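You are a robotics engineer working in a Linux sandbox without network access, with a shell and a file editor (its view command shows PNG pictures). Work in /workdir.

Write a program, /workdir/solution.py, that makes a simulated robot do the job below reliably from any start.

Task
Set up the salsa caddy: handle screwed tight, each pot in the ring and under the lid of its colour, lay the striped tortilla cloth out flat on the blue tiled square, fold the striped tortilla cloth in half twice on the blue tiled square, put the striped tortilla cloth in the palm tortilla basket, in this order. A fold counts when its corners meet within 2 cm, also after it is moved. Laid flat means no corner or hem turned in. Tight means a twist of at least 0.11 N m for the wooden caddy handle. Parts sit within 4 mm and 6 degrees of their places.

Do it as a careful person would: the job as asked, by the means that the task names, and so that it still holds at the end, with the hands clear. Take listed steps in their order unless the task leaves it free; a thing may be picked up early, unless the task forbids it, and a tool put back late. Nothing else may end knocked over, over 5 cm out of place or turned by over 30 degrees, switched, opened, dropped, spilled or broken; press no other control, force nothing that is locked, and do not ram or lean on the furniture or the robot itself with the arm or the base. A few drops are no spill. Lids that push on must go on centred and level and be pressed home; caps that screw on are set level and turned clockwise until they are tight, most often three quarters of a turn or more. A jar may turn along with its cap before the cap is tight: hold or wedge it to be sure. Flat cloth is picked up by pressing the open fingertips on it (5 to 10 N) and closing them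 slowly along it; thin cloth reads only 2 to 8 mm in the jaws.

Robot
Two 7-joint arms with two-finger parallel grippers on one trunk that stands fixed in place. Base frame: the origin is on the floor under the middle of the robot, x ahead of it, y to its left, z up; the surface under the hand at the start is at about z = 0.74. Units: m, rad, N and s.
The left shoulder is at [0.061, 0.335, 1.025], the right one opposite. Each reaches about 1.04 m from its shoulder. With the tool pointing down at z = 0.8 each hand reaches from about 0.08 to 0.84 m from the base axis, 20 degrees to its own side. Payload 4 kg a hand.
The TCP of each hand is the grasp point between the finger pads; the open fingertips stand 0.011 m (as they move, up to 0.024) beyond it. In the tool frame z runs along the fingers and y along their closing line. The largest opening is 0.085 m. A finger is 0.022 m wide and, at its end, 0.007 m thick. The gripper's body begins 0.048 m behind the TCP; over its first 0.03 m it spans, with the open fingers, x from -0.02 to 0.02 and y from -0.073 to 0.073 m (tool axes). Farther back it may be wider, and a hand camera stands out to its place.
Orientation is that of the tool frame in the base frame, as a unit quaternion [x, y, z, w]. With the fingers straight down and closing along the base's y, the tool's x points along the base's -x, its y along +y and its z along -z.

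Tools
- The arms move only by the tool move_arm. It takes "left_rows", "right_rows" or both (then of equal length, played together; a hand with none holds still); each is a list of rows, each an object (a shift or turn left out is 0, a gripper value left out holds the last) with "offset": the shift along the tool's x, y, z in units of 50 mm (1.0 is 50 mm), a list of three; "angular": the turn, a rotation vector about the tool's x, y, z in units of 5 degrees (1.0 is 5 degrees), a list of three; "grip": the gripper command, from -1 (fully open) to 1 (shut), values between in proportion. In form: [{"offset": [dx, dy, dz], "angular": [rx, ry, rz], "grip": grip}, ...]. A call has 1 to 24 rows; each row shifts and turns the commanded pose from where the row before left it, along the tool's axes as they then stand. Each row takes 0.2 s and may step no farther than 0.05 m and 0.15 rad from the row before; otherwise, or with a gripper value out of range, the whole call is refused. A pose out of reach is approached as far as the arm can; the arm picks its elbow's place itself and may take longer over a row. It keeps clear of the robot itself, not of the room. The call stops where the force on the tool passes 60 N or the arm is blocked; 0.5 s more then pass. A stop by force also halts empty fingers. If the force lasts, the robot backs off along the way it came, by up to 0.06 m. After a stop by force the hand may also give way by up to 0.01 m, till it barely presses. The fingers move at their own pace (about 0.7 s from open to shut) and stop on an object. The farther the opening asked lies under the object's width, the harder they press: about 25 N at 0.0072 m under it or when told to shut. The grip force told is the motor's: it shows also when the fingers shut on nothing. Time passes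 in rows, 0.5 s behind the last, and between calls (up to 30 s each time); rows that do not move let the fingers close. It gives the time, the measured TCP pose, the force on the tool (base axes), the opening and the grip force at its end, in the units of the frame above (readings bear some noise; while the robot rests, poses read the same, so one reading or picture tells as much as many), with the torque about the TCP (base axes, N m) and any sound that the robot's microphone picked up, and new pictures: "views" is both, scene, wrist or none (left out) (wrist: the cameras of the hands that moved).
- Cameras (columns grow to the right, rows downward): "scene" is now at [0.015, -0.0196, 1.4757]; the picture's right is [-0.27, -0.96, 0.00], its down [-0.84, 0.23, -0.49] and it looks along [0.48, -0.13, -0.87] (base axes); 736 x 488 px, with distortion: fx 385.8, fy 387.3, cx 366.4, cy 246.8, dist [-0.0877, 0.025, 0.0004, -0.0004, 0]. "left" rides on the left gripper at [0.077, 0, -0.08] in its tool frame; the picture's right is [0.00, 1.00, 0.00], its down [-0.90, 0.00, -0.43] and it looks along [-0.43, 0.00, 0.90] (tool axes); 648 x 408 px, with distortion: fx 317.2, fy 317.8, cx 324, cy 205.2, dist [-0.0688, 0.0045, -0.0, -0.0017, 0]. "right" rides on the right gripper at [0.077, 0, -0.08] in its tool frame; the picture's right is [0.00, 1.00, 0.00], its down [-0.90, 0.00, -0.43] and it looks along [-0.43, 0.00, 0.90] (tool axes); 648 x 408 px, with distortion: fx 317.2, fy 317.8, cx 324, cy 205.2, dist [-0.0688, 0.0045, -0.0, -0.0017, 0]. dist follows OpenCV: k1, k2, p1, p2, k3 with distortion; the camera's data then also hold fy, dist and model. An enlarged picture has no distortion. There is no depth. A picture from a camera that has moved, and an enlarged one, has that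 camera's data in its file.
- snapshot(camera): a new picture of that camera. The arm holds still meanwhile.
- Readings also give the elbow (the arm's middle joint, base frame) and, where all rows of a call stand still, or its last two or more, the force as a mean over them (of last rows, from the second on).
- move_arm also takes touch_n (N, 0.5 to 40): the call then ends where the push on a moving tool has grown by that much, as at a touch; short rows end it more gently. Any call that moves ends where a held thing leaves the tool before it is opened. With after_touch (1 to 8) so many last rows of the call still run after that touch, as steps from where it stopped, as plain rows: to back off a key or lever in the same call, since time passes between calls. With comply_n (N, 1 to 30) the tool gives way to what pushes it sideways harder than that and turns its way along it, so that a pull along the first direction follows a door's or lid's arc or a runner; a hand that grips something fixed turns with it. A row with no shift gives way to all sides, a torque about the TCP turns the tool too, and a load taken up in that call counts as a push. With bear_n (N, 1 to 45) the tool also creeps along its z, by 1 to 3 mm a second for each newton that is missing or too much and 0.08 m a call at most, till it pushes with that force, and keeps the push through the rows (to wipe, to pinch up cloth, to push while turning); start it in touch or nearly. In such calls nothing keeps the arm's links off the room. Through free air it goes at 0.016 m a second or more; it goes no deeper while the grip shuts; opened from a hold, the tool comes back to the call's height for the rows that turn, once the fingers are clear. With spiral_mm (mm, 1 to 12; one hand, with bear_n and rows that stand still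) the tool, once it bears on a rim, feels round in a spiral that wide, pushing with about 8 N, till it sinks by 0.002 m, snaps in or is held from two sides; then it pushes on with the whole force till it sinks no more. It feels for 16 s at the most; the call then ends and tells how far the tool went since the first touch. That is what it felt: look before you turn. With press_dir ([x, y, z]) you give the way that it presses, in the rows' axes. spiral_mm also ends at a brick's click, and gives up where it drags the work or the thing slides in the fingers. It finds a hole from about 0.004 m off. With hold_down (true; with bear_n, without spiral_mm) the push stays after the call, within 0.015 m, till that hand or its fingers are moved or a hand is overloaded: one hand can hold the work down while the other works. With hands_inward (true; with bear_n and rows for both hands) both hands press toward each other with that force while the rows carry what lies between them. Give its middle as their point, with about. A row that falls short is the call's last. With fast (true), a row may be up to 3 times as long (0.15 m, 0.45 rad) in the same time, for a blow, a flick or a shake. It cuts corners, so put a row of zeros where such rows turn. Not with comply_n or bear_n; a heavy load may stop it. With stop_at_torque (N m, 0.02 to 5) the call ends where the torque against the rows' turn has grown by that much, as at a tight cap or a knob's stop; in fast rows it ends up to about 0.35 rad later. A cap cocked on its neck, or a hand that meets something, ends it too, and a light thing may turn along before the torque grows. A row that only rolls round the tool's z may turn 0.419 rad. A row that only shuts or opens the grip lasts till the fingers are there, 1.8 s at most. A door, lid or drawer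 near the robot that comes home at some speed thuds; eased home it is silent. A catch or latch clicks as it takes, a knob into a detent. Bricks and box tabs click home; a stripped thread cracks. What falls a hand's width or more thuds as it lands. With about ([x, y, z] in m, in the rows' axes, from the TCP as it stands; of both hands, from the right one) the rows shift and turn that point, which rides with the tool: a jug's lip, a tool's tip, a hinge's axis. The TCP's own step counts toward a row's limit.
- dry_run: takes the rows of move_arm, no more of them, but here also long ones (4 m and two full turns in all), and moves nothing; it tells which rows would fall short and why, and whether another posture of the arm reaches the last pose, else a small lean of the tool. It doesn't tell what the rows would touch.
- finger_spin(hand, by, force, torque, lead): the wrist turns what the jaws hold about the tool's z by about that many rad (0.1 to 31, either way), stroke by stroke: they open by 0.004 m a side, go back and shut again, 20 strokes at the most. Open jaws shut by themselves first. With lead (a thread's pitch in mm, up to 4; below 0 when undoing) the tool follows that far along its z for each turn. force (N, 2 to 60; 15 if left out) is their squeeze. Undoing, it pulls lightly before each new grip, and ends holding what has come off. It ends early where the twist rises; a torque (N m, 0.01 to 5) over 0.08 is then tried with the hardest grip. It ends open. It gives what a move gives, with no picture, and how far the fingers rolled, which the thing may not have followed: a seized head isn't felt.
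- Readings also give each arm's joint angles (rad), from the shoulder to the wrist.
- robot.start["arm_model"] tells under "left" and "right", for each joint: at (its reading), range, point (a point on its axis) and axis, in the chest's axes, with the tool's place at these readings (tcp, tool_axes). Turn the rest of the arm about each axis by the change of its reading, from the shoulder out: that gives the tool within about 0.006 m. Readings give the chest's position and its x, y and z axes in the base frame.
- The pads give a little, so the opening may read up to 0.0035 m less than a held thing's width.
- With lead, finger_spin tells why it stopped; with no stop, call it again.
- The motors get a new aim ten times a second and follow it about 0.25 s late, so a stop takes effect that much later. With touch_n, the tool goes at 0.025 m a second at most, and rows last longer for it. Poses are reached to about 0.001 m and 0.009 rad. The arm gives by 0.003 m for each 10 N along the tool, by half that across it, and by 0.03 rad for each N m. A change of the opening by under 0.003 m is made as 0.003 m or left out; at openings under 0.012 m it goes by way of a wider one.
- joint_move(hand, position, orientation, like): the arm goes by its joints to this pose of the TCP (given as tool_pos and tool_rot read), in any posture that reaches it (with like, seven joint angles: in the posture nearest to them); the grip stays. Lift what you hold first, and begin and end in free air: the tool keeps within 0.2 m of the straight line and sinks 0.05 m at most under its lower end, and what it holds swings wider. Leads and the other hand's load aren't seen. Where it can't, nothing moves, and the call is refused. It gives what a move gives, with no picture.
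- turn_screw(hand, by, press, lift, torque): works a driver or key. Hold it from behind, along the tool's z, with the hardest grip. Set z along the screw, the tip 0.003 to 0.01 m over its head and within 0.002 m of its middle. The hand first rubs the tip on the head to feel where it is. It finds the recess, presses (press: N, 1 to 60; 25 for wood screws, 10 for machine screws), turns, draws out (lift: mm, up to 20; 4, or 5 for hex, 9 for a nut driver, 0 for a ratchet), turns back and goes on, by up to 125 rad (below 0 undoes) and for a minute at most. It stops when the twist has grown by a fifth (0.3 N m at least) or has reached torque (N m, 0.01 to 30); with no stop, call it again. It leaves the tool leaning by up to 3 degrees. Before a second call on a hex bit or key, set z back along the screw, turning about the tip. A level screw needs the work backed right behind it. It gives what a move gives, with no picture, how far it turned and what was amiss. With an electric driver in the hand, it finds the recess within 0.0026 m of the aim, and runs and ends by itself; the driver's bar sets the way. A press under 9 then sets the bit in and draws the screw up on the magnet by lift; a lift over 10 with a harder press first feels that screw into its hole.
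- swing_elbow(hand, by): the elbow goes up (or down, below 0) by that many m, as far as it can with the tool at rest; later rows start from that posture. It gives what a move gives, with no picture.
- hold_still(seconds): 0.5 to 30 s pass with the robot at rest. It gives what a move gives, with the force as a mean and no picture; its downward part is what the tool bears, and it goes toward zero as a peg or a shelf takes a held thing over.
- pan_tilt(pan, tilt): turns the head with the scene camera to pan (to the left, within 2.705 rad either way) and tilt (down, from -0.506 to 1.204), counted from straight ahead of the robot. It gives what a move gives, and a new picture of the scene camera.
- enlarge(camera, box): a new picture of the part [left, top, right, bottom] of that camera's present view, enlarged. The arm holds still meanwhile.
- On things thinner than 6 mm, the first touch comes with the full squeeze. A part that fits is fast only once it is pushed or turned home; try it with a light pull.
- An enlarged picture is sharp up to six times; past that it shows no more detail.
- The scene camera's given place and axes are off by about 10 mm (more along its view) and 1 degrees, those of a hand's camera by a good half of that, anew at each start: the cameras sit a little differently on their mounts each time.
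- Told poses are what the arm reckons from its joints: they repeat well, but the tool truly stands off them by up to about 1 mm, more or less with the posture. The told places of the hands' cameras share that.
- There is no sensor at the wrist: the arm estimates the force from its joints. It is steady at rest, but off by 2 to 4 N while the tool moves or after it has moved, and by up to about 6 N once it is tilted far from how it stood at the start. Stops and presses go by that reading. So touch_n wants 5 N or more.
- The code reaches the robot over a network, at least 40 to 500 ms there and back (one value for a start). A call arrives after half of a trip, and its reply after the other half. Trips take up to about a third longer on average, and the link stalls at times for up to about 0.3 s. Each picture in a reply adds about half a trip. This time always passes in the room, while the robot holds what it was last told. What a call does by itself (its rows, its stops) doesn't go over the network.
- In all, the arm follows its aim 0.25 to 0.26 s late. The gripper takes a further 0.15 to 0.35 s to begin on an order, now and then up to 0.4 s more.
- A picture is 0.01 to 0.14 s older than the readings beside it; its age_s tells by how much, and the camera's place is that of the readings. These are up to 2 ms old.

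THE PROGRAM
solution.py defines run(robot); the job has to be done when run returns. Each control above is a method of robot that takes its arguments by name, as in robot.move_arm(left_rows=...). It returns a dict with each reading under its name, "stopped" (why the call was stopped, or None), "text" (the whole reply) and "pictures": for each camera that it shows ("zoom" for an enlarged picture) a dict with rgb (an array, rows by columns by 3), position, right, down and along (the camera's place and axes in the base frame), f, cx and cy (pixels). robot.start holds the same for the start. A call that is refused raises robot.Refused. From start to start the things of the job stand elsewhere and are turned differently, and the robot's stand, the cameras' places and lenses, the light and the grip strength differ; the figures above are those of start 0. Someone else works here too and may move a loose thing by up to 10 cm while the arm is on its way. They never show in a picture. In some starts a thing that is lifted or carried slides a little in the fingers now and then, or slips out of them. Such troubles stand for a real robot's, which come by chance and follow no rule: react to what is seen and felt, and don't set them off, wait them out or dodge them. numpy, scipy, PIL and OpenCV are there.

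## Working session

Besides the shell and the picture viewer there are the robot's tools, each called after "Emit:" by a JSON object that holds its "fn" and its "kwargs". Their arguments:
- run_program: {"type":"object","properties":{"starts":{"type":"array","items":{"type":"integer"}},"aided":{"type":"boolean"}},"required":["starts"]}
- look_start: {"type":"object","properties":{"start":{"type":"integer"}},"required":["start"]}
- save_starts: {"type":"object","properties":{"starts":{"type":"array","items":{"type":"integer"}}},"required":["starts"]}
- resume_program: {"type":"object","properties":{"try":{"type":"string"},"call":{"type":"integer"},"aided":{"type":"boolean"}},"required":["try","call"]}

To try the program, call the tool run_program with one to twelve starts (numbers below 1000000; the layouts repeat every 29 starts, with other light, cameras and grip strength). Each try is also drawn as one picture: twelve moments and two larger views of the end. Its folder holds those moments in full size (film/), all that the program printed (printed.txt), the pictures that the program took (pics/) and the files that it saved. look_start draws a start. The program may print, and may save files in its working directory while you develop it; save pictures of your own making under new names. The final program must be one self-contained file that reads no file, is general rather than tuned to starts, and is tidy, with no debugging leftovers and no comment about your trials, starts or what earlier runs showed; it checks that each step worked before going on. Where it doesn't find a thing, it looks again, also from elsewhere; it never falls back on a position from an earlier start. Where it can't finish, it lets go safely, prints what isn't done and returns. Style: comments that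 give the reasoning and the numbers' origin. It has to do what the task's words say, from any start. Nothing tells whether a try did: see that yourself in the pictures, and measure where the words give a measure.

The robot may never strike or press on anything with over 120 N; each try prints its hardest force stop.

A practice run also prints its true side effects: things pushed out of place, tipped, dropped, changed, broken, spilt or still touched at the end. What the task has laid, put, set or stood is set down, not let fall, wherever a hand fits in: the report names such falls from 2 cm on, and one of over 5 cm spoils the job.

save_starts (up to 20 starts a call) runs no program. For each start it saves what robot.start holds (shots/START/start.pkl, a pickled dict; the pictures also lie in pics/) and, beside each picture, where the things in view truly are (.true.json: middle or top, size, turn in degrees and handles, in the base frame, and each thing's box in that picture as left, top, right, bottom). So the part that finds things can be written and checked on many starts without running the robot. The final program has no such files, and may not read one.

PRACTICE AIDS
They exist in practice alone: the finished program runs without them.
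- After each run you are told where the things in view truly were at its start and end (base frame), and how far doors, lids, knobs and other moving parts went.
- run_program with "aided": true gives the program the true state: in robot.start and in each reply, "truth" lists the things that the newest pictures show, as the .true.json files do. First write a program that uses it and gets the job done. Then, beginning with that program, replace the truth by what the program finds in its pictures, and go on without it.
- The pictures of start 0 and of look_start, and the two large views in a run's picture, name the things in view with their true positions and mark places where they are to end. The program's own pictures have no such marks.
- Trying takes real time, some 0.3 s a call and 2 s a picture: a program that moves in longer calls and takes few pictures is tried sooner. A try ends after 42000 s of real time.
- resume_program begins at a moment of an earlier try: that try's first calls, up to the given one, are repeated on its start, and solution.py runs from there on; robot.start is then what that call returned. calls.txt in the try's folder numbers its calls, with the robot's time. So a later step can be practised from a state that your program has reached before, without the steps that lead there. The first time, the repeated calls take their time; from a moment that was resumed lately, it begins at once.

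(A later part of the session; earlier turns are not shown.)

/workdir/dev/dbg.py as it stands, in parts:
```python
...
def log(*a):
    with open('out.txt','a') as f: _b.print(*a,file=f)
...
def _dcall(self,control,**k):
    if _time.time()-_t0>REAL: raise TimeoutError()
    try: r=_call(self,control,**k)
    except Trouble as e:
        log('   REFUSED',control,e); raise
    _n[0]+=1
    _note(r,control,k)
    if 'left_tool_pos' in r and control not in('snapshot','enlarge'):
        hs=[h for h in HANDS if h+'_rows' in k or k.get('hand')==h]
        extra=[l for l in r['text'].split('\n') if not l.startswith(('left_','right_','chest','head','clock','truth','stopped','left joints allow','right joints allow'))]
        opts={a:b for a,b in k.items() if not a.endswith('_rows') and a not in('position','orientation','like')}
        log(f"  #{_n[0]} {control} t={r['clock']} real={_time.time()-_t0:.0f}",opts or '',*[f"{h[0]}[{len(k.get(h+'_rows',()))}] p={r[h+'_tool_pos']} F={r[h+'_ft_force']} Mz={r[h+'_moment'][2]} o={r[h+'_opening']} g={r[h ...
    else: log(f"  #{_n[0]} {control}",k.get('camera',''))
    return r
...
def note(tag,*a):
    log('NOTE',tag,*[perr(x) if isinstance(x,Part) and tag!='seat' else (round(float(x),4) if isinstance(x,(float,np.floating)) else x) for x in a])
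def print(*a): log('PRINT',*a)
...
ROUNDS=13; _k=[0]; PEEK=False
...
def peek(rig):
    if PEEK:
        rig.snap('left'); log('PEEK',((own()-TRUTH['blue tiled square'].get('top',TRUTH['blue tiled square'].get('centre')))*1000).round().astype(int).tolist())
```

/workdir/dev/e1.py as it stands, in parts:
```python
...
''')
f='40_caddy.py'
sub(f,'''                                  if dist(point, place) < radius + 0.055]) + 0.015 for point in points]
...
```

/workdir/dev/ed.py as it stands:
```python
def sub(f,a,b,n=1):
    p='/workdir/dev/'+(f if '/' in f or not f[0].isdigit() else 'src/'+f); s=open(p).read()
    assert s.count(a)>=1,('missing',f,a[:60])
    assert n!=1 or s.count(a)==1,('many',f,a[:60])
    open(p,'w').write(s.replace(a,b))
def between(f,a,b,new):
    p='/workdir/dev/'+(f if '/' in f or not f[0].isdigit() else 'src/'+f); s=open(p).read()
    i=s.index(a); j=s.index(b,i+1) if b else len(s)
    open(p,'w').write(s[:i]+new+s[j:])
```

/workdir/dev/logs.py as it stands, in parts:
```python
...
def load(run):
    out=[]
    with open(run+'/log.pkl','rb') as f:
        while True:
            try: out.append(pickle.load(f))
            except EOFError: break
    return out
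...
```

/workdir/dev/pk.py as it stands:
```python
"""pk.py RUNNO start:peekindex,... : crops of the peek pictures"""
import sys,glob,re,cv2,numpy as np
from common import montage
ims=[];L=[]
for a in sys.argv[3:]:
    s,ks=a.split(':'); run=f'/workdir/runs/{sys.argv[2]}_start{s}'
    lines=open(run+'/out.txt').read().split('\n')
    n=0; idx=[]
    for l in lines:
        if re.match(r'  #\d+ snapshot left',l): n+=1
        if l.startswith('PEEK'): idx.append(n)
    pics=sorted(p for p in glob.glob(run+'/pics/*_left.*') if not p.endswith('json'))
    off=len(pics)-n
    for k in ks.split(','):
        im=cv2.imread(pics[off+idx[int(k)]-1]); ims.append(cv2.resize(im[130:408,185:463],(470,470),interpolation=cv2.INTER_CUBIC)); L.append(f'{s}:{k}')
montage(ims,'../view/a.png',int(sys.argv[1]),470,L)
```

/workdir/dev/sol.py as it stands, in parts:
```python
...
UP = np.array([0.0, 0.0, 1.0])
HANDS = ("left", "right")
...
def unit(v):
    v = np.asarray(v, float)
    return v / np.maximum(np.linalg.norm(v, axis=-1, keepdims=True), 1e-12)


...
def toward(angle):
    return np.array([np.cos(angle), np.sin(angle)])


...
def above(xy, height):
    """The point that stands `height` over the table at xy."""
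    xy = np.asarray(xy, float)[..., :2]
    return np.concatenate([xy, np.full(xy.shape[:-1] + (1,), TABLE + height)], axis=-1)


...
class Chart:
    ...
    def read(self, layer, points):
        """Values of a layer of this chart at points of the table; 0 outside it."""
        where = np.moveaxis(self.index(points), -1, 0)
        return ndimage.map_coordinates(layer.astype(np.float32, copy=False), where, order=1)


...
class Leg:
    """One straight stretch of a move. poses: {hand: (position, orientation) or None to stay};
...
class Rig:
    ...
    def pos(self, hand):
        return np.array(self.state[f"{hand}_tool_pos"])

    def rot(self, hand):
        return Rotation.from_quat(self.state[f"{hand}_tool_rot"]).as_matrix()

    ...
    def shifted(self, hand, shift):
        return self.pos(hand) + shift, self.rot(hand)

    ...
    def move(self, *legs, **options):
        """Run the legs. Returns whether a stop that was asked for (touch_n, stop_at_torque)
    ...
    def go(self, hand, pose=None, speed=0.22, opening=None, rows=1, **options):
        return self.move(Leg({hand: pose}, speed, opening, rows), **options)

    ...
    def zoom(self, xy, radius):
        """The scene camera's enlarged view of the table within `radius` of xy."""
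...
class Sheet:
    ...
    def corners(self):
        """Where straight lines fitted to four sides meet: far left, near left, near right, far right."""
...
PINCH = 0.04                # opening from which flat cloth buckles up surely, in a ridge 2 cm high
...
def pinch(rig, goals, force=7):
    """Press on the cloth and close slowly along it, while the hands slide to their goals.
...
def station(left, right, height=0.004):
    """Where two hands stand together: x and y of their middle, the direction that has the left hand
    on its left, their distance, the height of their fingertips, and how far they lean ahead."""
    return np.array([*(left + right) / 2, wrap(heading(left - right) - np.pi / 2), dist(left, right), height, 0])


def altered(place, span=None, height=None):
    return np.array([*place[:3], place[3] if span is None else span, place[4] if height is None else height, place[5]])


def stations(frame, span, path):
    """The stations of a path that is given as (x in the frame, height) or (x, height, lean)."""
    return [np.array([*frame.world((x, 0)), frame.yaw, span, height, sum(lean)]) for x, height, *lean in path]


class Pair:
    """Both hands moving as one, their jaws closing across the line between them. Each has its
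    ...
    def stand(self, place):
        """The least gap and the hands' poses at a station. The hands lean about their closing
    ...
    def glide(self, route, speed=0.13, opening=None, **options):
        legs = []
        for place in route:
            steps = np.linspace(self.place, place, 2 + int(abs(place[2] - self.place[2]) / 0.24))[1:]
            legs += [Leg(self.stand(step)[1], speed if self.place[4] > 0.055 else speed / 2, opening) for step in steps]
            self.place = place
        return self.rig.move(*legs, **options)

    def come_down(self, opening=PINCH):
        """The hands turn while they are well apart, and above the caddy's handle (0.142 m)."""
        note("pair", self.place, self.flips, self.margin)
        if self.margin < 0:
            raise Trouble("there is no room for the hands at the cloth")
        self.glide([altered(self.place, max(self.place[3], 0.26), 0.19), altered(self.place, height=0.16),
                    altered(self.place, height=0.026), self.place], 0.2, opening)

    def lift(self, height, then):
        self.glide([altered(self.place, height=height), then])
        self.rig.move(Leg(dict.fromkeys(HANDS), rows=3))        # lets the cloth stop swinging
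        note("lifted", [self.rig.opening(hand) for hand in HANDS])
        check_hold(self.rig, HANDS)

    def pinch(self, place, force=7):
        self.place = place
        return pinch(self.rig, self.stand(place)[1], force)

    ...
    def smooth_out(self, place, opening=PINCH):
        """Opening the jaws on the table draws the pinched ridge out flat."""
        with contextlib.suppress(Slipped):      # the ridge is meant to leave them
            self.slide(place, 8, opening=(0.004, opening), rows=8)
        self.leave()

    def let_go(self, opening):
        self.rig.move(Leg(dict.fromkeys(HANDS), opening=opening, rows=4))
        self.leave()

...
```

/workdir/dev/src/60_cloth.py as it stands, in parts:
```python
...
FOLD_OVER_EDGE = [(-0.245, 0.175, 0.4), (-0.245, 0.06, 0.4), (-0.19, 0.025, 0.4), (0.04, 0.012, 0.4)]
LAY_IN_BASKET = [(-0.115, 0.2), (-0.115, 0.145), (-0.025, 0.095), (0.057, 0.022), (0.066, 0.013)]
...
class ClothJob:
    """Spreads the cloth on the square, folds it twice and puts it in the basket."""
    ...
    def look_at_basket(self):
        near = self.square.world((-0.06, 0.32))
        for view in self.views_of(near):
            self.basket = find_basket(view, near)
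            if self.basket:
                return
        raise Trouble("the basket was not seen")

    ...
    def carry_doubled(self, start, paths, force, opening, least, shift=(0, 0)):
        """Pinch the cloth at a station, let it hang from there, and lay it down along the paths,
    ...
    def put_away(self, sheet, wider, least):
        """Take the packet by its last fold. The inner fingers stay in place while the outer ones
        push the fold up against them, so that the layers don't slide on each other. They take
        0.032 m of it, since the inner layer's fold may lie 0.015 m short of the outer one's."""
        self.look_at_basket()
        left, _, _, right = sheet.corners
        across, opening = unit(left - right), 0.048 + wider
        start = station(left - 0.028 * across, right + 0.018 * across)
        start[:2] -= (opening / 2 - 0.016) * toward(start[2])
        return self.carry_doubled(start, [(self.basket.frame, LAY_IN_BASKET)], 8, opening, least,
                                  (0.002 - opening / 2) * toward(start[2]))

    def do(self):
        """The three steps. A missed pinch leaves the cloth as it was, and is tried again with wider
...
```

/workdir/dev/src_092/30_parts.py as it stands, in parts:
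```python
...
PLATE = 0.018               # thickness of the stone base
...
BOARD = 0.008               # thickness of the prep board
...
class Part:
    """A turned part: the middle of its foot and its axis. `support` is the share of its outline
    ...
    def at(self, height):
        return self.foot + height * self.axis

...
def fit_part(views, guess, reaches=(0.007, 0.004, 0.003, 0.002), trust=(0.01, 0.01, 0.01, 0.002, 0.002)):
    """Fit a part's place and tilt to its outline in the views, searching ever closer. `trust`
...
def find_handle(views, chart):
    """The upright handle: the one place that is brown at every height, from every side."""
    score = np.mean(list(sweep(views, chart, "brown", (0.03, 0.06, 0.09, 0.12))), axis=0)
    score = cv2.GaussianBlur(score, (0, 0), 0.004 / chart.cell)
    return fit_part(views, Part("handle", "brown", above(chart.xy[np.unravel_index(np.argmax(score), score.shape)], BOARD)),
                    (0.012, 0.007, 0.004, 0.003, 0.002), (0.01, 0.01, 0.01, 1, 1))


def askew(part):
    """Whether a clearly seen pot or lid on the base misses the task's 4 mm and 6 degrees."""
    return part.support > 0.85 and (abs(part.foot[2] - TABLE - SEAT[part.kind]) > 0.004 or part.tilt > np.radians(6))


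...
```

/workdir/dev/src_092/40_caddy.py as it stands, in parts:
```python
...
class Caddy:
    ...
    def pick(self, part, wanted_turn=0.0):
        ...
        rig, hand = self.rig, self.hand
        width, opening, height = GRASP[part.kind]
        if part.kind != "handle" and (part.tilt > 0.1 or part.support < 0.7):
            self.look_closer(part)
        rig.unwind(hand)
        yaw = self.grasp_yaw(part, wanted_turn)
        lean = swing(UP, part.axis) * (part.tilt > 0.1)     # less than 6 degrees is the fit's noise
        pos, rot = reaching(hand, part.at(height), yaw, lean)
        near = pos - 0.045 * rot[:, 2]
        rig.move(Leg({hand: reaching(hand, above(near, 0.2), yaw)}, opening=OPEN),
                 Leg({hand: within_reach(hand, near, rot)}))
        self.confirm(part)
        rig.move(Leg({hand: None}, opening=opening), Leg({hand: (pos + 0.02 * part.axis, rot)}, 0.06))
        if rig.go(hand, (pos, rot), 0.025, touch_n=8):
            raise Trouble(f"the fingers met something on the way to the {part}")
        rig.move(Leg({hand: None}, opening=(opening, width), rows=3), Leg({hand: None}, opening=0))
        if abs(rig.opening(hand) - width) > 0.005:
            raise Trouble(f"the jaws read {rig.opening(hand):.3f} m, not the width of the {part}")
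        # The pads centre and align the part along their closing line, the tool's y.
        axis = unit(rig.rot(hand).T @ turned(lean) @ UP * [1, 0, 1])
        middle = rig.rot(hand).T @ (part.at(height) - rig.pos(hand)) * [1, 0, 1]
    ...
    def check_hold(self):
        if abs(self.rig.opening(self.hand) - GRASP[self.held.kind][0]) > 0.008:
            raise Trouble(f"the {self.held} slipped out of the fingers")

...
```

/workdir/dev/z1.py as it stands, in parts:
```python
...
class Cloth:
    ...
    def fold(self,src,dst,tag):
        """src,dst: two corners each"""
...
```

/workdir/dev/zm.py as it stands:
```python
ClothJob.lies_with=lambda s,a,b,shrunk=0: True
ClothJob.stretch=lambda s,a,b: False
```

View /workdir/view/a.png

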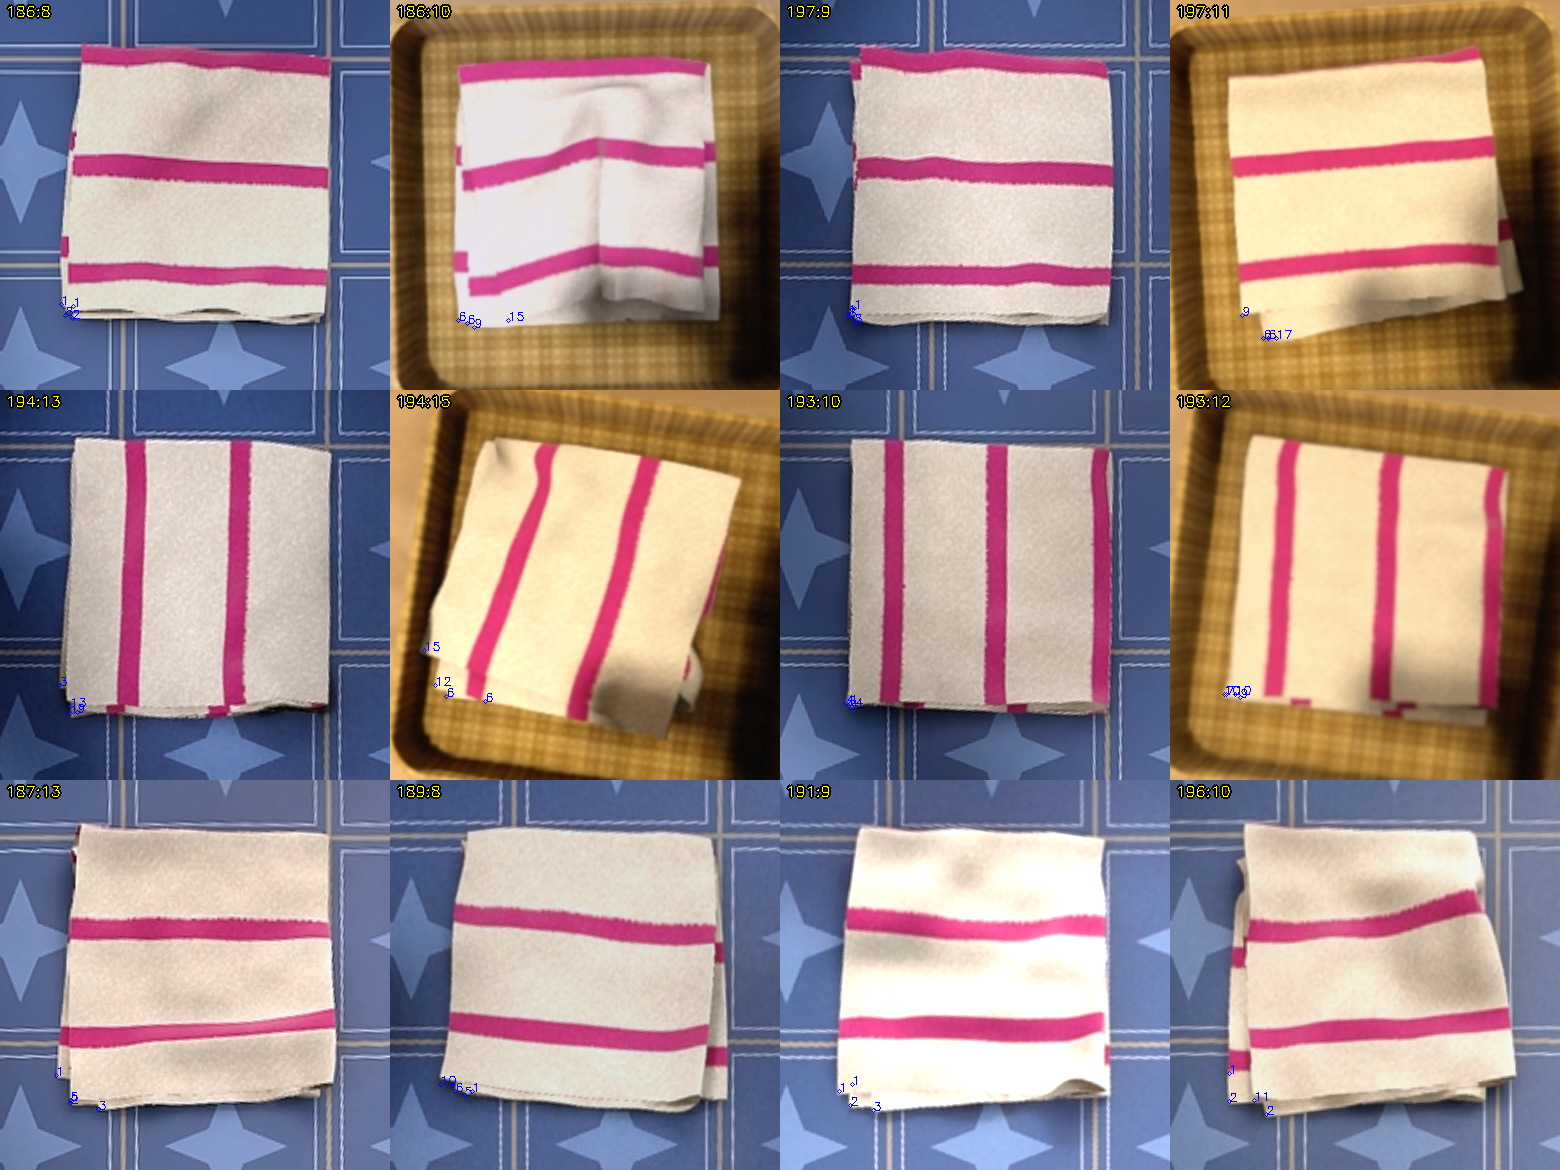

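```bash
cd /workdir/dev; cat > pa.py <<'E'
import sys,glob,re,numpy as np
gap=lambda c:np.linalg.norm(c[:,None,:2]-c[:,:2],axis=2).max()
for run in sorted(glob.glob('/workdir/runs/'+sys.argv[1])):
    prev=None;pin=None
    try: L=open(run+'/out.txt').read().split('\n')
    except: continue
    for l in L:
        if l.startswith(('NOTE lifted')): pin=[round(x*1e3,1) for x in eval(re.search(r'\[.*?\]',l).group(0))]
        if l.startswith('NOTE look'):
            m=re.search(r'([\d.]+) (\[\[.*\]\])',l)
            if not m: continue
            c=np.array(eval(m.group(2)))
            if prev is not None and prev[:,1].mean()<200 and c[:,1].mean()>220 and gap(prev)<45 and c[:,0].mean()<40: print(run[14:],'%3d -> %3d'%(gap(prev),gap(c)),pin)
            prev=c
E
python3 pa.py '0[5-9]*'; for d in src_066 src_077 src_083 src_086; do echo $d; grep -A12 "def put_away" $d/60_cloth.py | grep -v '"""' | tail -8; grep "^LAY_IN_B" $d/60_cloth.py; done
```

```text
066_start100  13 ->   7 [4.4, 2.3]
066_start90  13 ->   8 [3.2, 2.5]
066_start91  27 ->  74 [1.9, 4.0]
066_start97  18 ->   5 [3.2, 2.4]
066_start99  12 ->   5 [4.2, 2.7]
078_start132   7 ->   7 [3.2, 3.6]
079_start181  28 ->   4 [2.4, 2.4]
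085_start130  17 ->  73 [2.0, 2.4]
091_start130  22 ->  39 [6.5, 8.2]
092_start130   7 ->   9 [2.7, 2.4]
093_start186  10 ->  28 [3.2, 3.8]
093_start193   5 ->   9 [3.6, 1.9]
093_start194  18 ->  44 [2.9, 1.9]
093_start197   8 ->  23 [2.9, 2.9]
src_066
        left, _, _, right = sheet.corners
        across = unit(left - right)
        start = station(left - 0.022 * across, right + 0.018 * across)
        start[:2] -= 0.003 * toward(start[2])
        self.carry_doubled(start, self.basket.frame, LAY_IN_BASKET, -0.017 * toward(start[2]))

    def do(self):
        try:
LAY_IN_BASKET = [(-0.115, 0.2), (-0.115, 0.145), (-0.025, 0.095), (0.057, 0.022), (0.066, 0.013)]
src_077
        left, _, _, right = sheet.corners
        across = unit(left - right)
        start = station(left - 0.022 * across, right + 0.018 * across)
        start[:2] -= 0.003 * toward(start[2])
        self.carry_doubled(start, self.basket.frame, LAY_IN_BASKET, shift=-0.017 * toward(start[2]))

    def do(self):
        try:
LAY_IN_BASKET = [(-0.115, 0.2), (-0.115, 0.145), (-0.025, 0.095), (0.057, 0.022), (0.066, 0.013)]
src_083
        left, _, _, right = sheet.corners
        across = unit(left - right)
        start = station(left - 0.022 * across, right + 0.018 * across)
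        start[:2] -= 0.003 * toward(start[2])
        self.carry_doubled(start, self.basket.frame, LAY_IN_BASKET, shift=-0.017 * toward(start[2]))

    def do(self):
        try:
LAY_IN_BASKET = [(-0.115, 0.2), (-0.115, 0.145), (-0.025, 0.095), (0.057, 0.022), (0.066, 0.013)]
src_086
        self.look_at_basket()
        left, _, _, right = sheet.corners
        across = unit(left - right)
        start = station(left - 0.028 * across, right + 0.018 * across)
        start[:2] -= 0.008 * toward(start[2])
        self.carry_doubled(start, self.basket.frame, LAY_IN_BASKET, 8, 0.048, -0.022 * toward(start[2]), DOUBLE)

    def do(self):
LAY_IN_BASKET = [(-0.115, 0.2), (-0.115, 0.145), (-0.025, 0.095), (0.057, 0.022), (0.066, 0.013)]
```

```bash
cd /workdir/dev; for s in 186 187 189 191 193 194 196 197; do echo $s $(ls ../runs/093_start$s/pics | grep -c 'left.png') $(grep -c "snapshot left" ../runs/093_start$s/out.txt) $(ls ../runs/093_start$s/pics | wc -l) $(grep -c PEEK ../runs/093_start$s/out.txt); done; python3 pk.py 4 093 186:2,3 197:2,3 193:2,3 191:2,3 196:2,3 187:2,3
```

```text
186 14 13 228 6
187 11 10 244 4
189 11 10 278 4
191 12 11 262 5
193 14 13 228 6
194 14 13 252 6
196 11 10 232 4
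197 14 13 232 6
```

View /workdir/view/a.png

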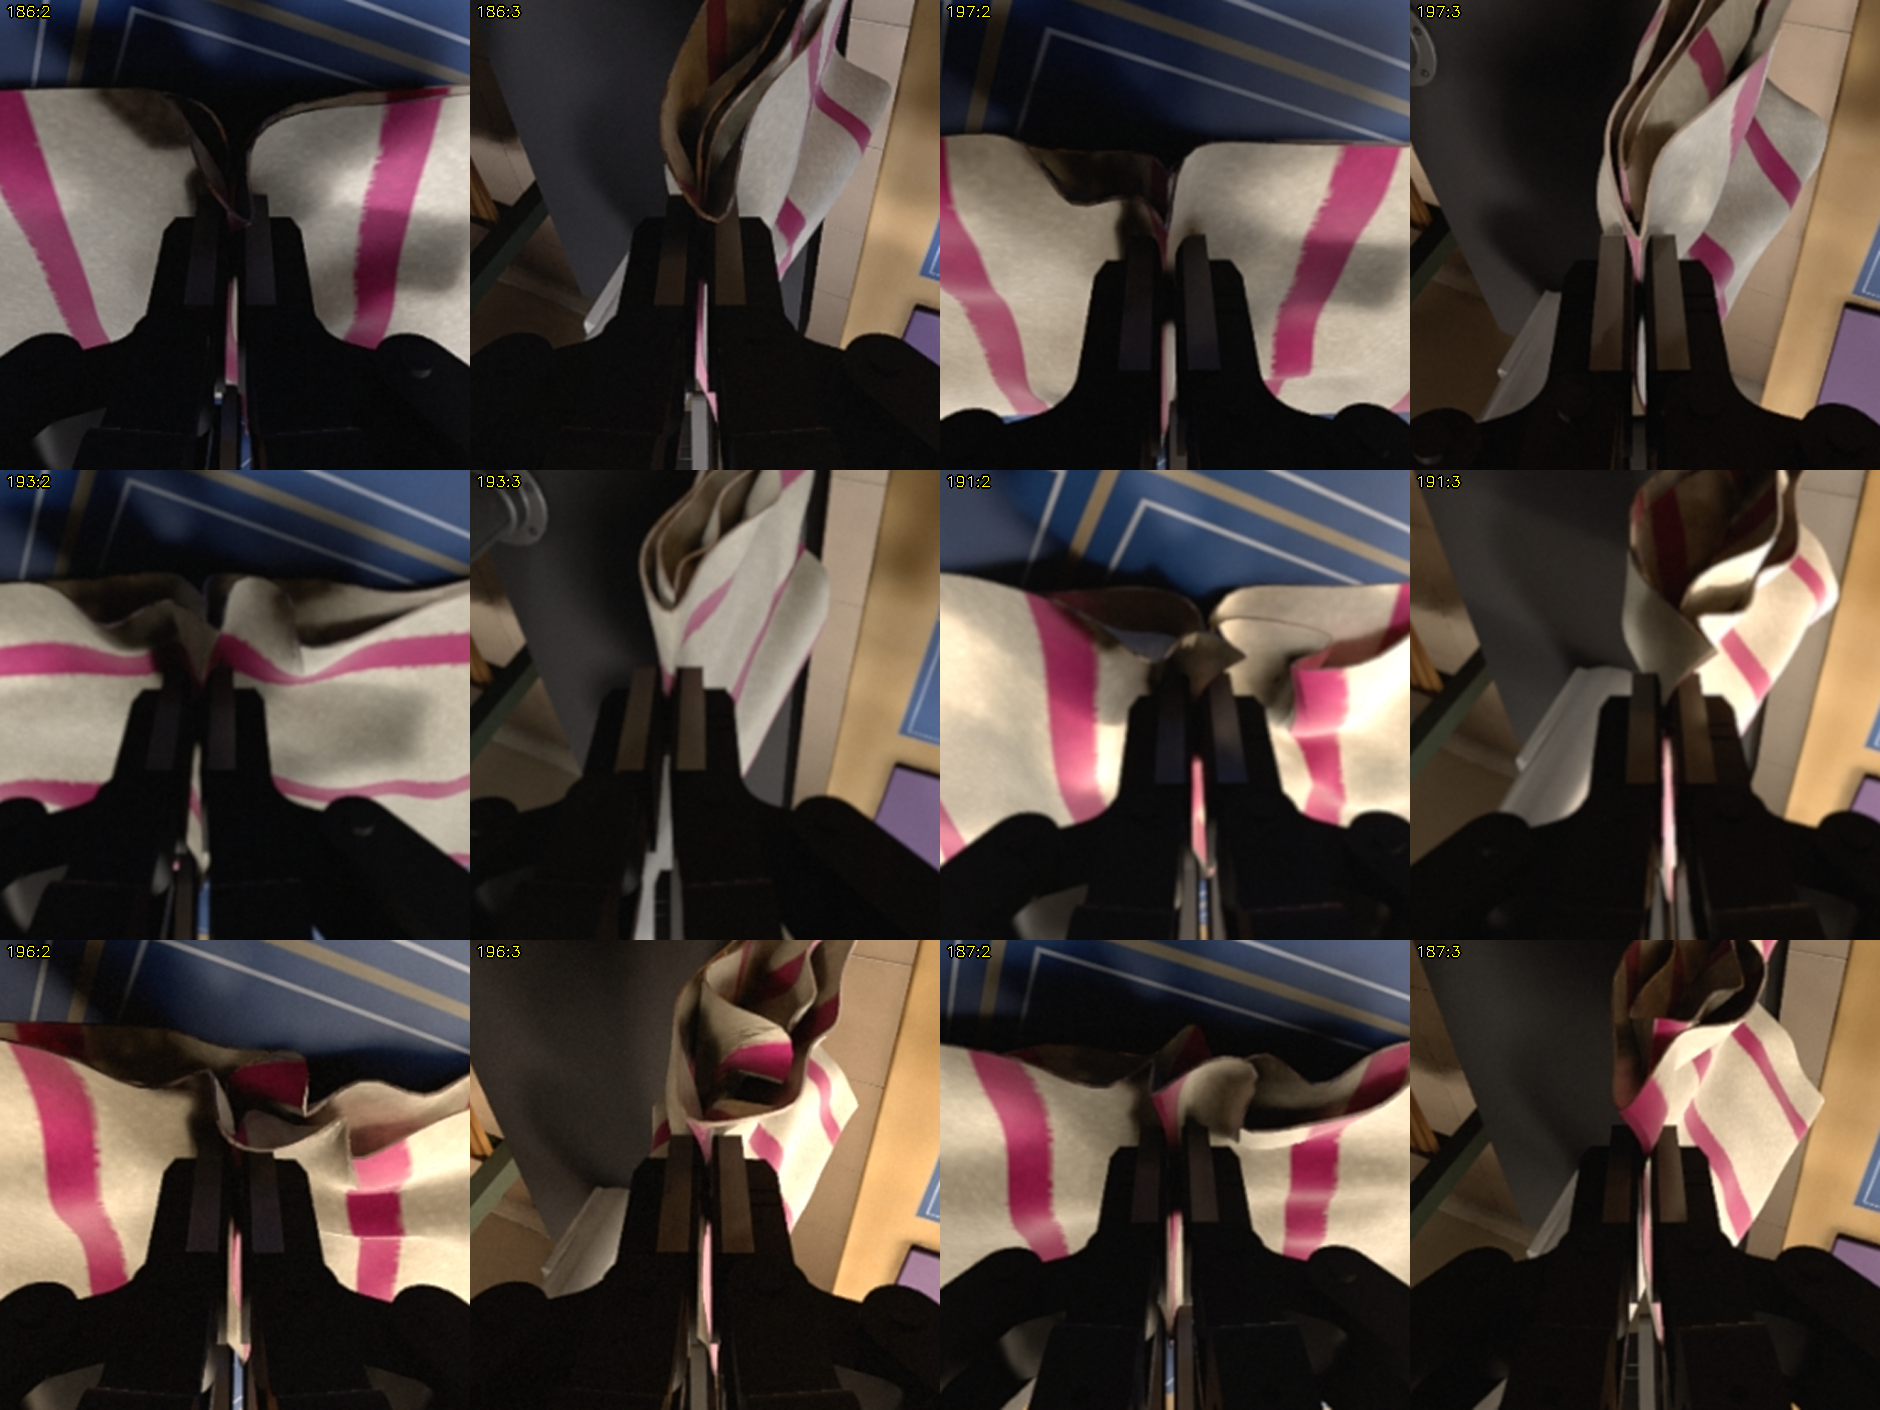

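```bash
cd /workdir/dev; cat z7.py; echo ----; cat z8.py; echo ---; cat src/50_sheet.py; ls ../runs | grep -E "^08[0-9]|^07[5-9]" | tr '\n' ' '
```

```text
def run(robot):
    rig=Rig(robot)
    try:
        sq=persist(find_workplace,rig); keep('cal',(sq.centre,sq.yaw,rig.mounts,TRUTH))
        c=ClothJob(rig,sq,np.array(TRUTH['stone caddy base']['centre'][:2]))
        c.do(); log('NOTE DONE')
    except Exception: log(_tb.format_exc())
    o=own(); log('END',TRUTH['striped tortilla cloth'],np.linalg.norm(o[:,None]-o,axis=2).max())
----
PEEK=True; REAL=2700; ROUNDS=16
---
# ---------------------------------------------------------------- seeing the cloth

CLOTH = 0.295               # side of the cloth, measured as it lies flat
BASKET = 0.21               # outer side of the basket, whose corners are rounded by 0.03
BASKET_HEIGHT = 0.04
INSET = 0.032               # from a corner along the hem to a pinch: 2 cm of cloth stay beside the fingers


def fabric(rgb):
    """Masks of what has the cloth's colours, and of its magenta stripes alone. Ratios of the
    colours are used, since shadows leave them much as they are."""
    red, green, blue = np.log(np.moveaxis(cv2.GaussianBlur(rgb, (0, 0), 0.8), -1, 0) + 0.02)
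    warmth, pink = red - blue, (red + blue) / 2 - green     # warmth: tiles under -0.2, cloth 0.15, wood 0.58
    striped = (pink > 0.08) & (warmth > 0.12) & (blue > green - 0.05) & (blue - green > 0.6 * pink - 0.15)
    return striped | ((warmth > -0.06) & (warmth < 0.35) & (np.abs(pink) < 0.1)), striped & (pink > 0.35)


def fabric_on_weave(rgb):
    """The same in the basket, which tints the cloth; its weave has only a third as much blue as red."""
    stripes = fabric(rgb)[1]
    return grown(stripes, 1) | (rgb[..., 2] > 0.5 * rgb[..., 0] + 0.02), stripes


def ramp(value, bad, good):
    """A mark that goes from 0 at `bad` to 1 at `good`."""
    return np.clip((value - bad) / (good - bad), 0, 1)


class Block:
    """Something that stands on the table: a box with rounded corners, or a cylinder.
    Of a hollow one only the wall is in the way."""

    def __init__(self, frame, width, radius, height, hollow=False):
        self.frame, self.radius, self.height, self.hollow = frame, radius, height, hollow
        self.straight = width / 2 - radius

    def outside(self, points):
        """How far points lie outside its outline; below 0 within."""
        past = np.abs(self.frame.local(points)) - self.straight
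        return np.linalg.norm(np.maximum(past, 0), axis=-1) + np.minimum(past.max(axis=-1), 0) - self.radius

    def clearance(self, balls):
        """The least gap to any of the balls (x, y, z, radius)."""
        beside = np.abs(self.outside(balls)) if self.hollow else np.maximum(self.outside(balls), 0)
        return np.min(np.hypot(beside, np.maximum(balls[:, 2] - TABLE - self.height, 0)) - balls[:, 3])

    def silhouette(self, view, chart, height):
        """1 where it covers a chart that is drawn at that height."""
        rim = self.frame.world(np.sign(OUTWARD) * self.straight + OUTWARD * self.radius)
        rays = np.concatenate([above(rim, 0.005), above(rim, self.height)]) - view.pos
        points = view.pos + rays * (TABLE + height - view.pos[2]) / rays[:, 2:]
        hull = cv2.convexHull(np.int32(chart.index(points)[:, ::-1] * 16))
        return cv2.fillConvexPoly(np.zeros(chart.xy.shape[:2], np.float32), hull, 1, shift=4)


def basket_at(frame):
    return Block(frame, BASKET, 0.03, BASKET_HEIGHT, hollow=True)


def find_basket(view, near):
    """The basket within 0.13 m of `near`: its opening, as a step up in yellow, is matched at every turn."""
    chart, small = (Chart(Frame(near), (-half, half), (-half, half), 0.002) for half in (0.289, 0.159))
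    red, green, blue = np.log(np.moveaxis(cv2.GaussianBlur(view.draw(chart, BASKET_HEIGHT)[0], (0, 0), 1), -1, 0) + 0.01)
    yellow = np.clip(2 * green - red - blue, 0.12, 0.45)        # wood 0.1 to 0.25, the weave 0.3 and more
    found = []
    for yaw in np.radians(np.arange(-44, 46, 2)):
        basket = basket_at(Frame(near, yaw))
        # The outer walls count for neither side, since they take on the colour of what they face.
        within, around = (area * (1 - cv2.GaussianBlur(area, (0, 0), 4)) for area in
                          (np.float32(basket.outside(small.xy) < -0.004), 1 - basket.silhouette(view, small, BASKET_HEIGHT)))
        _, best, _, place = cv2.minMaxLoc(cv2.matchTemplate(yellow, within / within.sum() - around / around.sum(), cv2.TM_CCORR))
        found.append((best, Frame(chart.point(place[::-1]) - small.origin, yaw)))
    contrast, frame = max(found, key=lambda entry: entry[0])
    note("basket", contrast, frame.centre, frame.yaw)
    return basket_at(frame) if contrast > 0.08 else None


def find_board(view, square):
    """The purple prep board right of the square, in a list that is empty if it is not seen."""
    chart = Chart(square, (-0.22, 0.1), (-0.5, -0.1), 0.002)
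    rgb, seen = view.draw(chart, BOARD)
    red, green, blue = np.moveaxis(cv2.GaussianBlur(rgb, (0, 0), 1), -1, 0)
    purple = main_blob(opened(seen & (np.minimum(red, blue) > 1.07 * green), 6))
    return [Block(*bounding_box(chart.xy[purple]), 0, BOARD)] if purple.any() else []


def find_stripes(view, chart, height):
    """Points of the largest cluster of the cloth's stripes. Nothing else in the room is magenta,
    whereas the floor beyond the table's edge has much the cloth's hue."""
    rgb, seen = view.draw(chart, height)
    stripes = opened(fabric(rgb)[1] & seen, 1)
    points = chart.xy[stripes & main_blob(grown(stripes, round(0.04 / chart.cell)), stripes)]
    return points if len(points) * chart.cell ** 2 > 3e-4 else None


class Tip:
    """A corner of the cloth's outline, with the directions of the two edges that leave it."""

    def __init__(self, sheet, index):
        self.index, self.point = index, sheet.along(index)
        self.edges = unit([sheet.along(index + 45 * way) - sheet.along(index + 6 * way) for way in (1, -1)])
        self.inward = unit(self.edges.sum(axis=0))
        self.angle = np.arccos(np.clip(self.edges[0] @ self.edges[1], -1, 1))
        # A true corner of the cloth is square, and has one stripe, which runs along one of its edges.
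        # That stripe is 11 mm wide, and begins 18 mm from one hem and 30 mm from the opposite one.
        steps = np.arange(0.006, 0.056, 0.002)
        patch = self.point + steps[:, None, None] * self.edges[0] + steps[:, None] * self.edges[1]
        stripes = sheet.chart.read(sheet.stripes, patch)
        band = (steps > 0.013) & (steps < 0.047)
        match = max(ndimage.maximum_filter1d(side[band], 5, axis=0).mean(axis=1).max() - 4 * side[~band].mean()
                    for side in (stripes, stripes.T))
        self.true = ramp(match, 0.4, 0.9) * ramp(abs(self.angle - np.pi / 2), 0.65, 0.25)


class Sheet:
    """The cloth as one view shows it on a chart. What the `hidden` blocks cover is left out,
    since the caddy's stone and its white pot have the cloth's hue."""

    def __init__(self, view, chart, hidden=(), height=0.003, masks=fabric):
        self.chart = chart
        rgb, seen = view.draw(chart, height)
        for block in hidden:
            seen &= block.silhouette(view, chart, height) == 0
        mask, stripes = masks(rgb)
        mask = main_blob(opened(closed(mask & seen, 1), round(0.004 / chart.cell)), stripes)
        self.mask = ndimage.binary_fill_holes(mask)
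        self.stripes = stripes & self.mask
        if self.stripes.sum() * chart.cell ** 2 < 2e-4:
            raise Trouble("the cloth was not seen")
        self.open = self.mask.sum() * (chart.cell / CLOTH) ** 2     # the share of it that lies open
        self.centre = chart.xy[self.mask].mean(axis=0)
        self.depth = ndimage.distance_transform_edt(self.mask) * chart.cell
        edge = ndimage.gaussian_filter1d(chart.point(outline(self.mask)), 1.5, axis=0, mode="wrap")
        length = np.concatenate([[0], np.cumsum(np.linalg.norm(np.diff(edge, axis=0), axis=1))])
        self.edge = np.stack([np.interp(np.arange(0, length[-1], 0.001), length, values) for values in edge.T], axis=1)

    def along(self, millimetres):
        """Points of the outline, which runs anticlockwise."""
        return self.edge[millimetres % len(self.edge)]

    def tips(self):
        ahead, behind = (np.roll(self.edge, shift, axis=0) - self.edge for shift in (-25, 25))
        angle = np.angle((behind @ [1, 1j]) / (ahead @ [1, 1j])) % (2 * np.pi)
        sharpest = (angle == ndimage.minimum_filter1d(angle, 45, mode="wrap")) & (angle < 2.65)
        return [Tip(self, index) for index in np.flatnonzero(sharpest)]

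    def hem(self):
        """How much each point of the outline looks like a hem: stripes run along a hem or square
        to it, while a chance fold cuts them at any angle. Angles times four make the two alike."""
        down, across = np.gradient(cv2.GaussianBlur(np.float32(self.stripes), (0, 0), 1.5))
        slope = (down + 1j * across) * np.exp(1j * self.chart.frame.yaw) * (self.depth > 0.006)
        grain, weight = (ndimage.gaussian_filter(layer, 0.015 / self.chart.cell)
                         for layer in (slope ** 4, np.abs(slope) ** 4))
        grain /= weight + 1e-7
        tangent = unit(np.roll(self.edge, -12, axis=0) - np.roll(self.edge, 12, axis=0)) @ [1, 1j]
        rows, cols = np.round(self.chart.index(self.edge)).astype(int).T
        return np.real(grain[rows, cols] / tangent ** 4)

    def corners(self):
        """Where straight lines fitted to four sides meet: far left, near left, near right, far right."""
        frame, size = bounding_box(self.edge, self.chart.frame.yaw)
        local = frame.local(self.edge)
        side = np.argmin(np.hstack([size / 2 - local, size / 2 + local]), axis=1)
        lines = []
        for number in range(4):
            dx, dy, x, y = cv2.fitLine(np.float32(self.edge[side == number] * 1000), cv2.DIST_L1, 0, 0.01, 0.001)[:, 0]
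            lines.append(np.cross([x / 1000, y / 1000, 1], [dx, dy, 0]))
        meets = np.cross(lines, np.roll(lines, -1, axis=0))
        return meets[:, :2] / (meets[:, 2:] + 1e-9)

    @property
    def sides(self):
        """Lengths of the left, near, right and far side."""
        return np.linalg.norm(self.corners - np.roll(self.corners, -1, axis=0), axis=1)

    def ends(self):
        """The points of the outline that lie nearest to the corners."""
        return self.edge[np.linalg.norm(self.corners[:, None] - self.edge, axis=-1).argmin(axis=1)]

    @property
    def blunt(self):
        """How far the outline stays short of each corner: 0.004 at a whole one, more at one turned in."""
        return np.linalg.norm(self.corners - self.ends, axis=1)

    def pinch_place(self, tip, along, inset):
        """The place nearest to a tip at which jaws that close across `along` stand well within the
        outline. A hem that gets into the jaws is squeezed into a lasting curl."""
        near, inset = tip.point, inset + 0.006 * (1 - tip.true)
        cells = self.chart.xy[self.mask & (np.linalg.norm(self.chart.xy - near, axis=-1) < 0.075)]
        margins = Frame((0, 0), heading(along)).world([(x, y) for x in (-0.011, 0.011) for y in (-0.03, 0.03)]
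                                                      + [(-inset, 0), (inset, 0)])
        outside = (1 - self.chart.read(self.mask, cells[:, None] + margins)).sum(axis=1)
        return cells[np.argmin(np.linalg.norm(cells - near, axis=1) + 0.02 * outside)]

    def handholds(self, inset):
        """Pairs of places to hang the cloth up by, each with a mark and the direction in which the
        rest of the cloth lies. Best is a whole hem with its two corners. Hung by part of a hem, the
        cloth comes down with the next hem in the open, and two corners are neighbours two times in three."""
        for first, second in itertools.permutations(self.tips, 2):
            length = (second.index - first.index) % len(self.edge)
            chord = dist(first.point, second.point)
            if not 0.115 < chord < 1.1 * CLOTH:
                continue
            hem = ramp(np.roll(self.hem, -first.index)[12:length - 12].mean(), 0.0, 0.75)
            hem *= ramp(chord * 1000 / length, 0.8, 0.94)
            mark = max(hem, 0.3) * min(chord / CLOTH, 1) + 0.25 * (first.true + second.true)
            along = second.point - first.point
            if hem > 0.3 or first.index < second.index:
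                places = [self.pinch_place(tip, along, inset) for tip in (first, second)]
                yield mark, places, toward(heading(along) + np.pi / 2) if hem > 0.3 else unit(self.centre - np.mean(places, axis=0))


075_start130 076_start132 077_start130 078_start132 079_start174 079_start175 079_start176 079_start177 079_start178 079_start179 079_start180 079_start181 079_start182 079_start183 079_start184 079_start185 080_start185 081_start185 082_start185 083_start185 084_start185 085_start130 086_start130 087_start130 088_start130 089_start130 
```

```bash
cd /workdir/dev; python3 - <<'E'
from ed import *
# caddy fixes
between('30_parts.py','    return fit_part(views, Part("handle", "brown", above(chart.xy','\n\ndef askew','''    place = chart.xy[np.unravel_index(np.argmax(score), score.shape)]
    fits = (fit_part(views, Part("handle", "brown", above(place, height)), (0.012, 0.007, 0.004, 0.003, 0.002),
                     (0.01, 0.01, 0.01, 1, 1)) for height in (BOARD, PLATE + 0.004))
    return max(fits, key=lambda handle: handle.support)
''')
sub('40_caddy.py','''        near = pos - 0.045 * rot[:, 2]
''','''        # Where the hand can't lean as the part does, it must yet come down with the part between its jaws.
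        pos += rot[:, 1] * (rot[:, 1] @ (part.at(height - 0.015) - pos))
        near, back = pos - 0.045 * rot[:, 2], unit(part.axis - rot[:, 1] * (rot[:, 1] @ part.axis))
''')
sub('40_caddy.py','(pos + 0.02 * part.axis, rot)','(pos + 0.02 * back, rot)')
# put_away as it was
between('60_cloth.py','        """Take the packet by its last fold.','    def do(self)','''        """Take the packet by its last fold. The inner fingers stay in place while the outer ones
        push the fold up against them, so that the layers don't slide on each other."""
        self.look_at_basket()
        left, _, _, right = sheet.corners
        across, opening = unit(left - right), PINCH + wider
        start = station(left - 0.022 * across, right + 0.018 * across)
        start[:2] -= (opening / 2 - 0.017) * toward(start[2])
        return self.carry_doubled(start, [(self.basket.frame, LAY_IN_BASKET)], 8, opening, least,
                                  (0.003 - opening / 2) * toward(start[2]))

''')
import pickle
M={}
for s in range(174,186):
    n,name,r=pickle.load(open(f'/workdir/runs/079_start{s}/log.pkl','rb')); M[tuple(r['left_tool_pos'])]=s
open('ids.py','w').write('IDS=%r\n'%M); print(len(M))
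E
grep -n "def carry_doubled" -A16 src_077/60_cloth.py | head -30
cat > x1.py <<'E'
PEEK=True; REAL=2100; ROUNDS=16
def peek2(rig):
    peek(rig); rig.zoom(rig.pos('left')[:2]+(0,-.04),.2)
def _fs(self, sheet, wider, least):
    rig=self.rig; v=IDS.get(tuple(rig.robot.start['left_tool_pos']),0)%4
    rise,hover=(0.03,0.06)[v%2],v//2
    note('act','V%d'%v)
    left, right = sheet.corners[[0, 1]].mean(axis=0), sheet.corners[[2, 3]].mean(axis=0)
    start = station(left + 0.036 * unit(right - left), right + 0.016 * unit(left - right))
    route = stations(self.spot, start[3] - 0.001, FOLD_OVER_EDGE)
    pair = Pair(self.rig, self.blocks, [start, route[0], altered(route[-1], height=0.05)])
    pair.come_down(PINCH+wider)
    poses=pair.stand(start)[1]
    if not pinch(rig,{'right':poses['right']},8):
        pair.smooth_out(start,PINCH+.01); return False
    peek2(rig)
    inward=np.append(unit(left-right),0)*(start[3]-np.sqrt(start[3]**2-rise**2))*.5
    rig.go('right',rig.shifted('right',rise*UP+inward),0.04)
    peek2(rig)
    if hover:
        low=pair.stand(altered(start,height=0.002))[1]['left']
        with contextlib.suppress(Slipped):
            rig.move(Leg({'left':low},0.03),Leg({'left':None},opening=(PINCH+wider,0),rows=6),Leg({'left':None},rows=3))
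    else: pinch(rig,{'left':poses['left']},5)
    peek2(rig)
    pair.glide([altered(start,height=rise+.005)],.06)
    pair.lift(route[0][4], route[0])
    peek(rig)
    pair.glide(route[1:], 0.1)
    check_hold(self.rig, HANDS)
    pair.let_go(0.022)
    return True
ClothJob.fold_second=_fs
E
python3 build.py dbg.py z7.py ids.py x1.py zm.py && timeout 500 python3 t_mock.py 073_start130 '[5,6,6,6,7]' 2>&1 | tail -5 | cut -c1-200; python3 build.py dbg.py z7.py ids.py x1.py
```

```text
12
299:    def carry_doubled(self, start, frame, path, opening=PINCH, force=8, shift=(0, 0)):
300-        """Pinch the cloth at a station, let it hang from there, and lay it down about the frame's middle."""
301-        route = stations(frame, start[3], path)
302-        pair = Pair(self.rig, self.blocks, [start, route[0], altered(route[-1], height=0.05)])
303-        pair.come_down(opening)
304-        caught = pair.pinch(start + [*shift, 0, 0, 0, 0], force)
305-        peek(self.rig)
306-        if caught:
307-            pair.lift(route[0][4], route[0])
308-            peek(self.rig)
309-            pair.glide(route[1:], 0.1)
310-            check_hold(self.rig, HANDS)
311-            pair.let_go(0.022)
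312-        else:
313-            pair.slide(pair.place, opening=(0.004, PINCH), rows=6)
314-            pair.leave()
315-
  File "<string>", line 1755, in do
Trouble: the cloth is not seen folded in the basket

END {'name': 'striped tortilla cloth', 'centre': [0.419, 0.058, 0.745], 'corners': [[0.34, -0.016, 0.753], [0.486, -0.019, 0.745], [0.492, 0.123, 0.745], [0.35, 0.132, 0.741]], 'top_z': 0.76, 'own_cor
```

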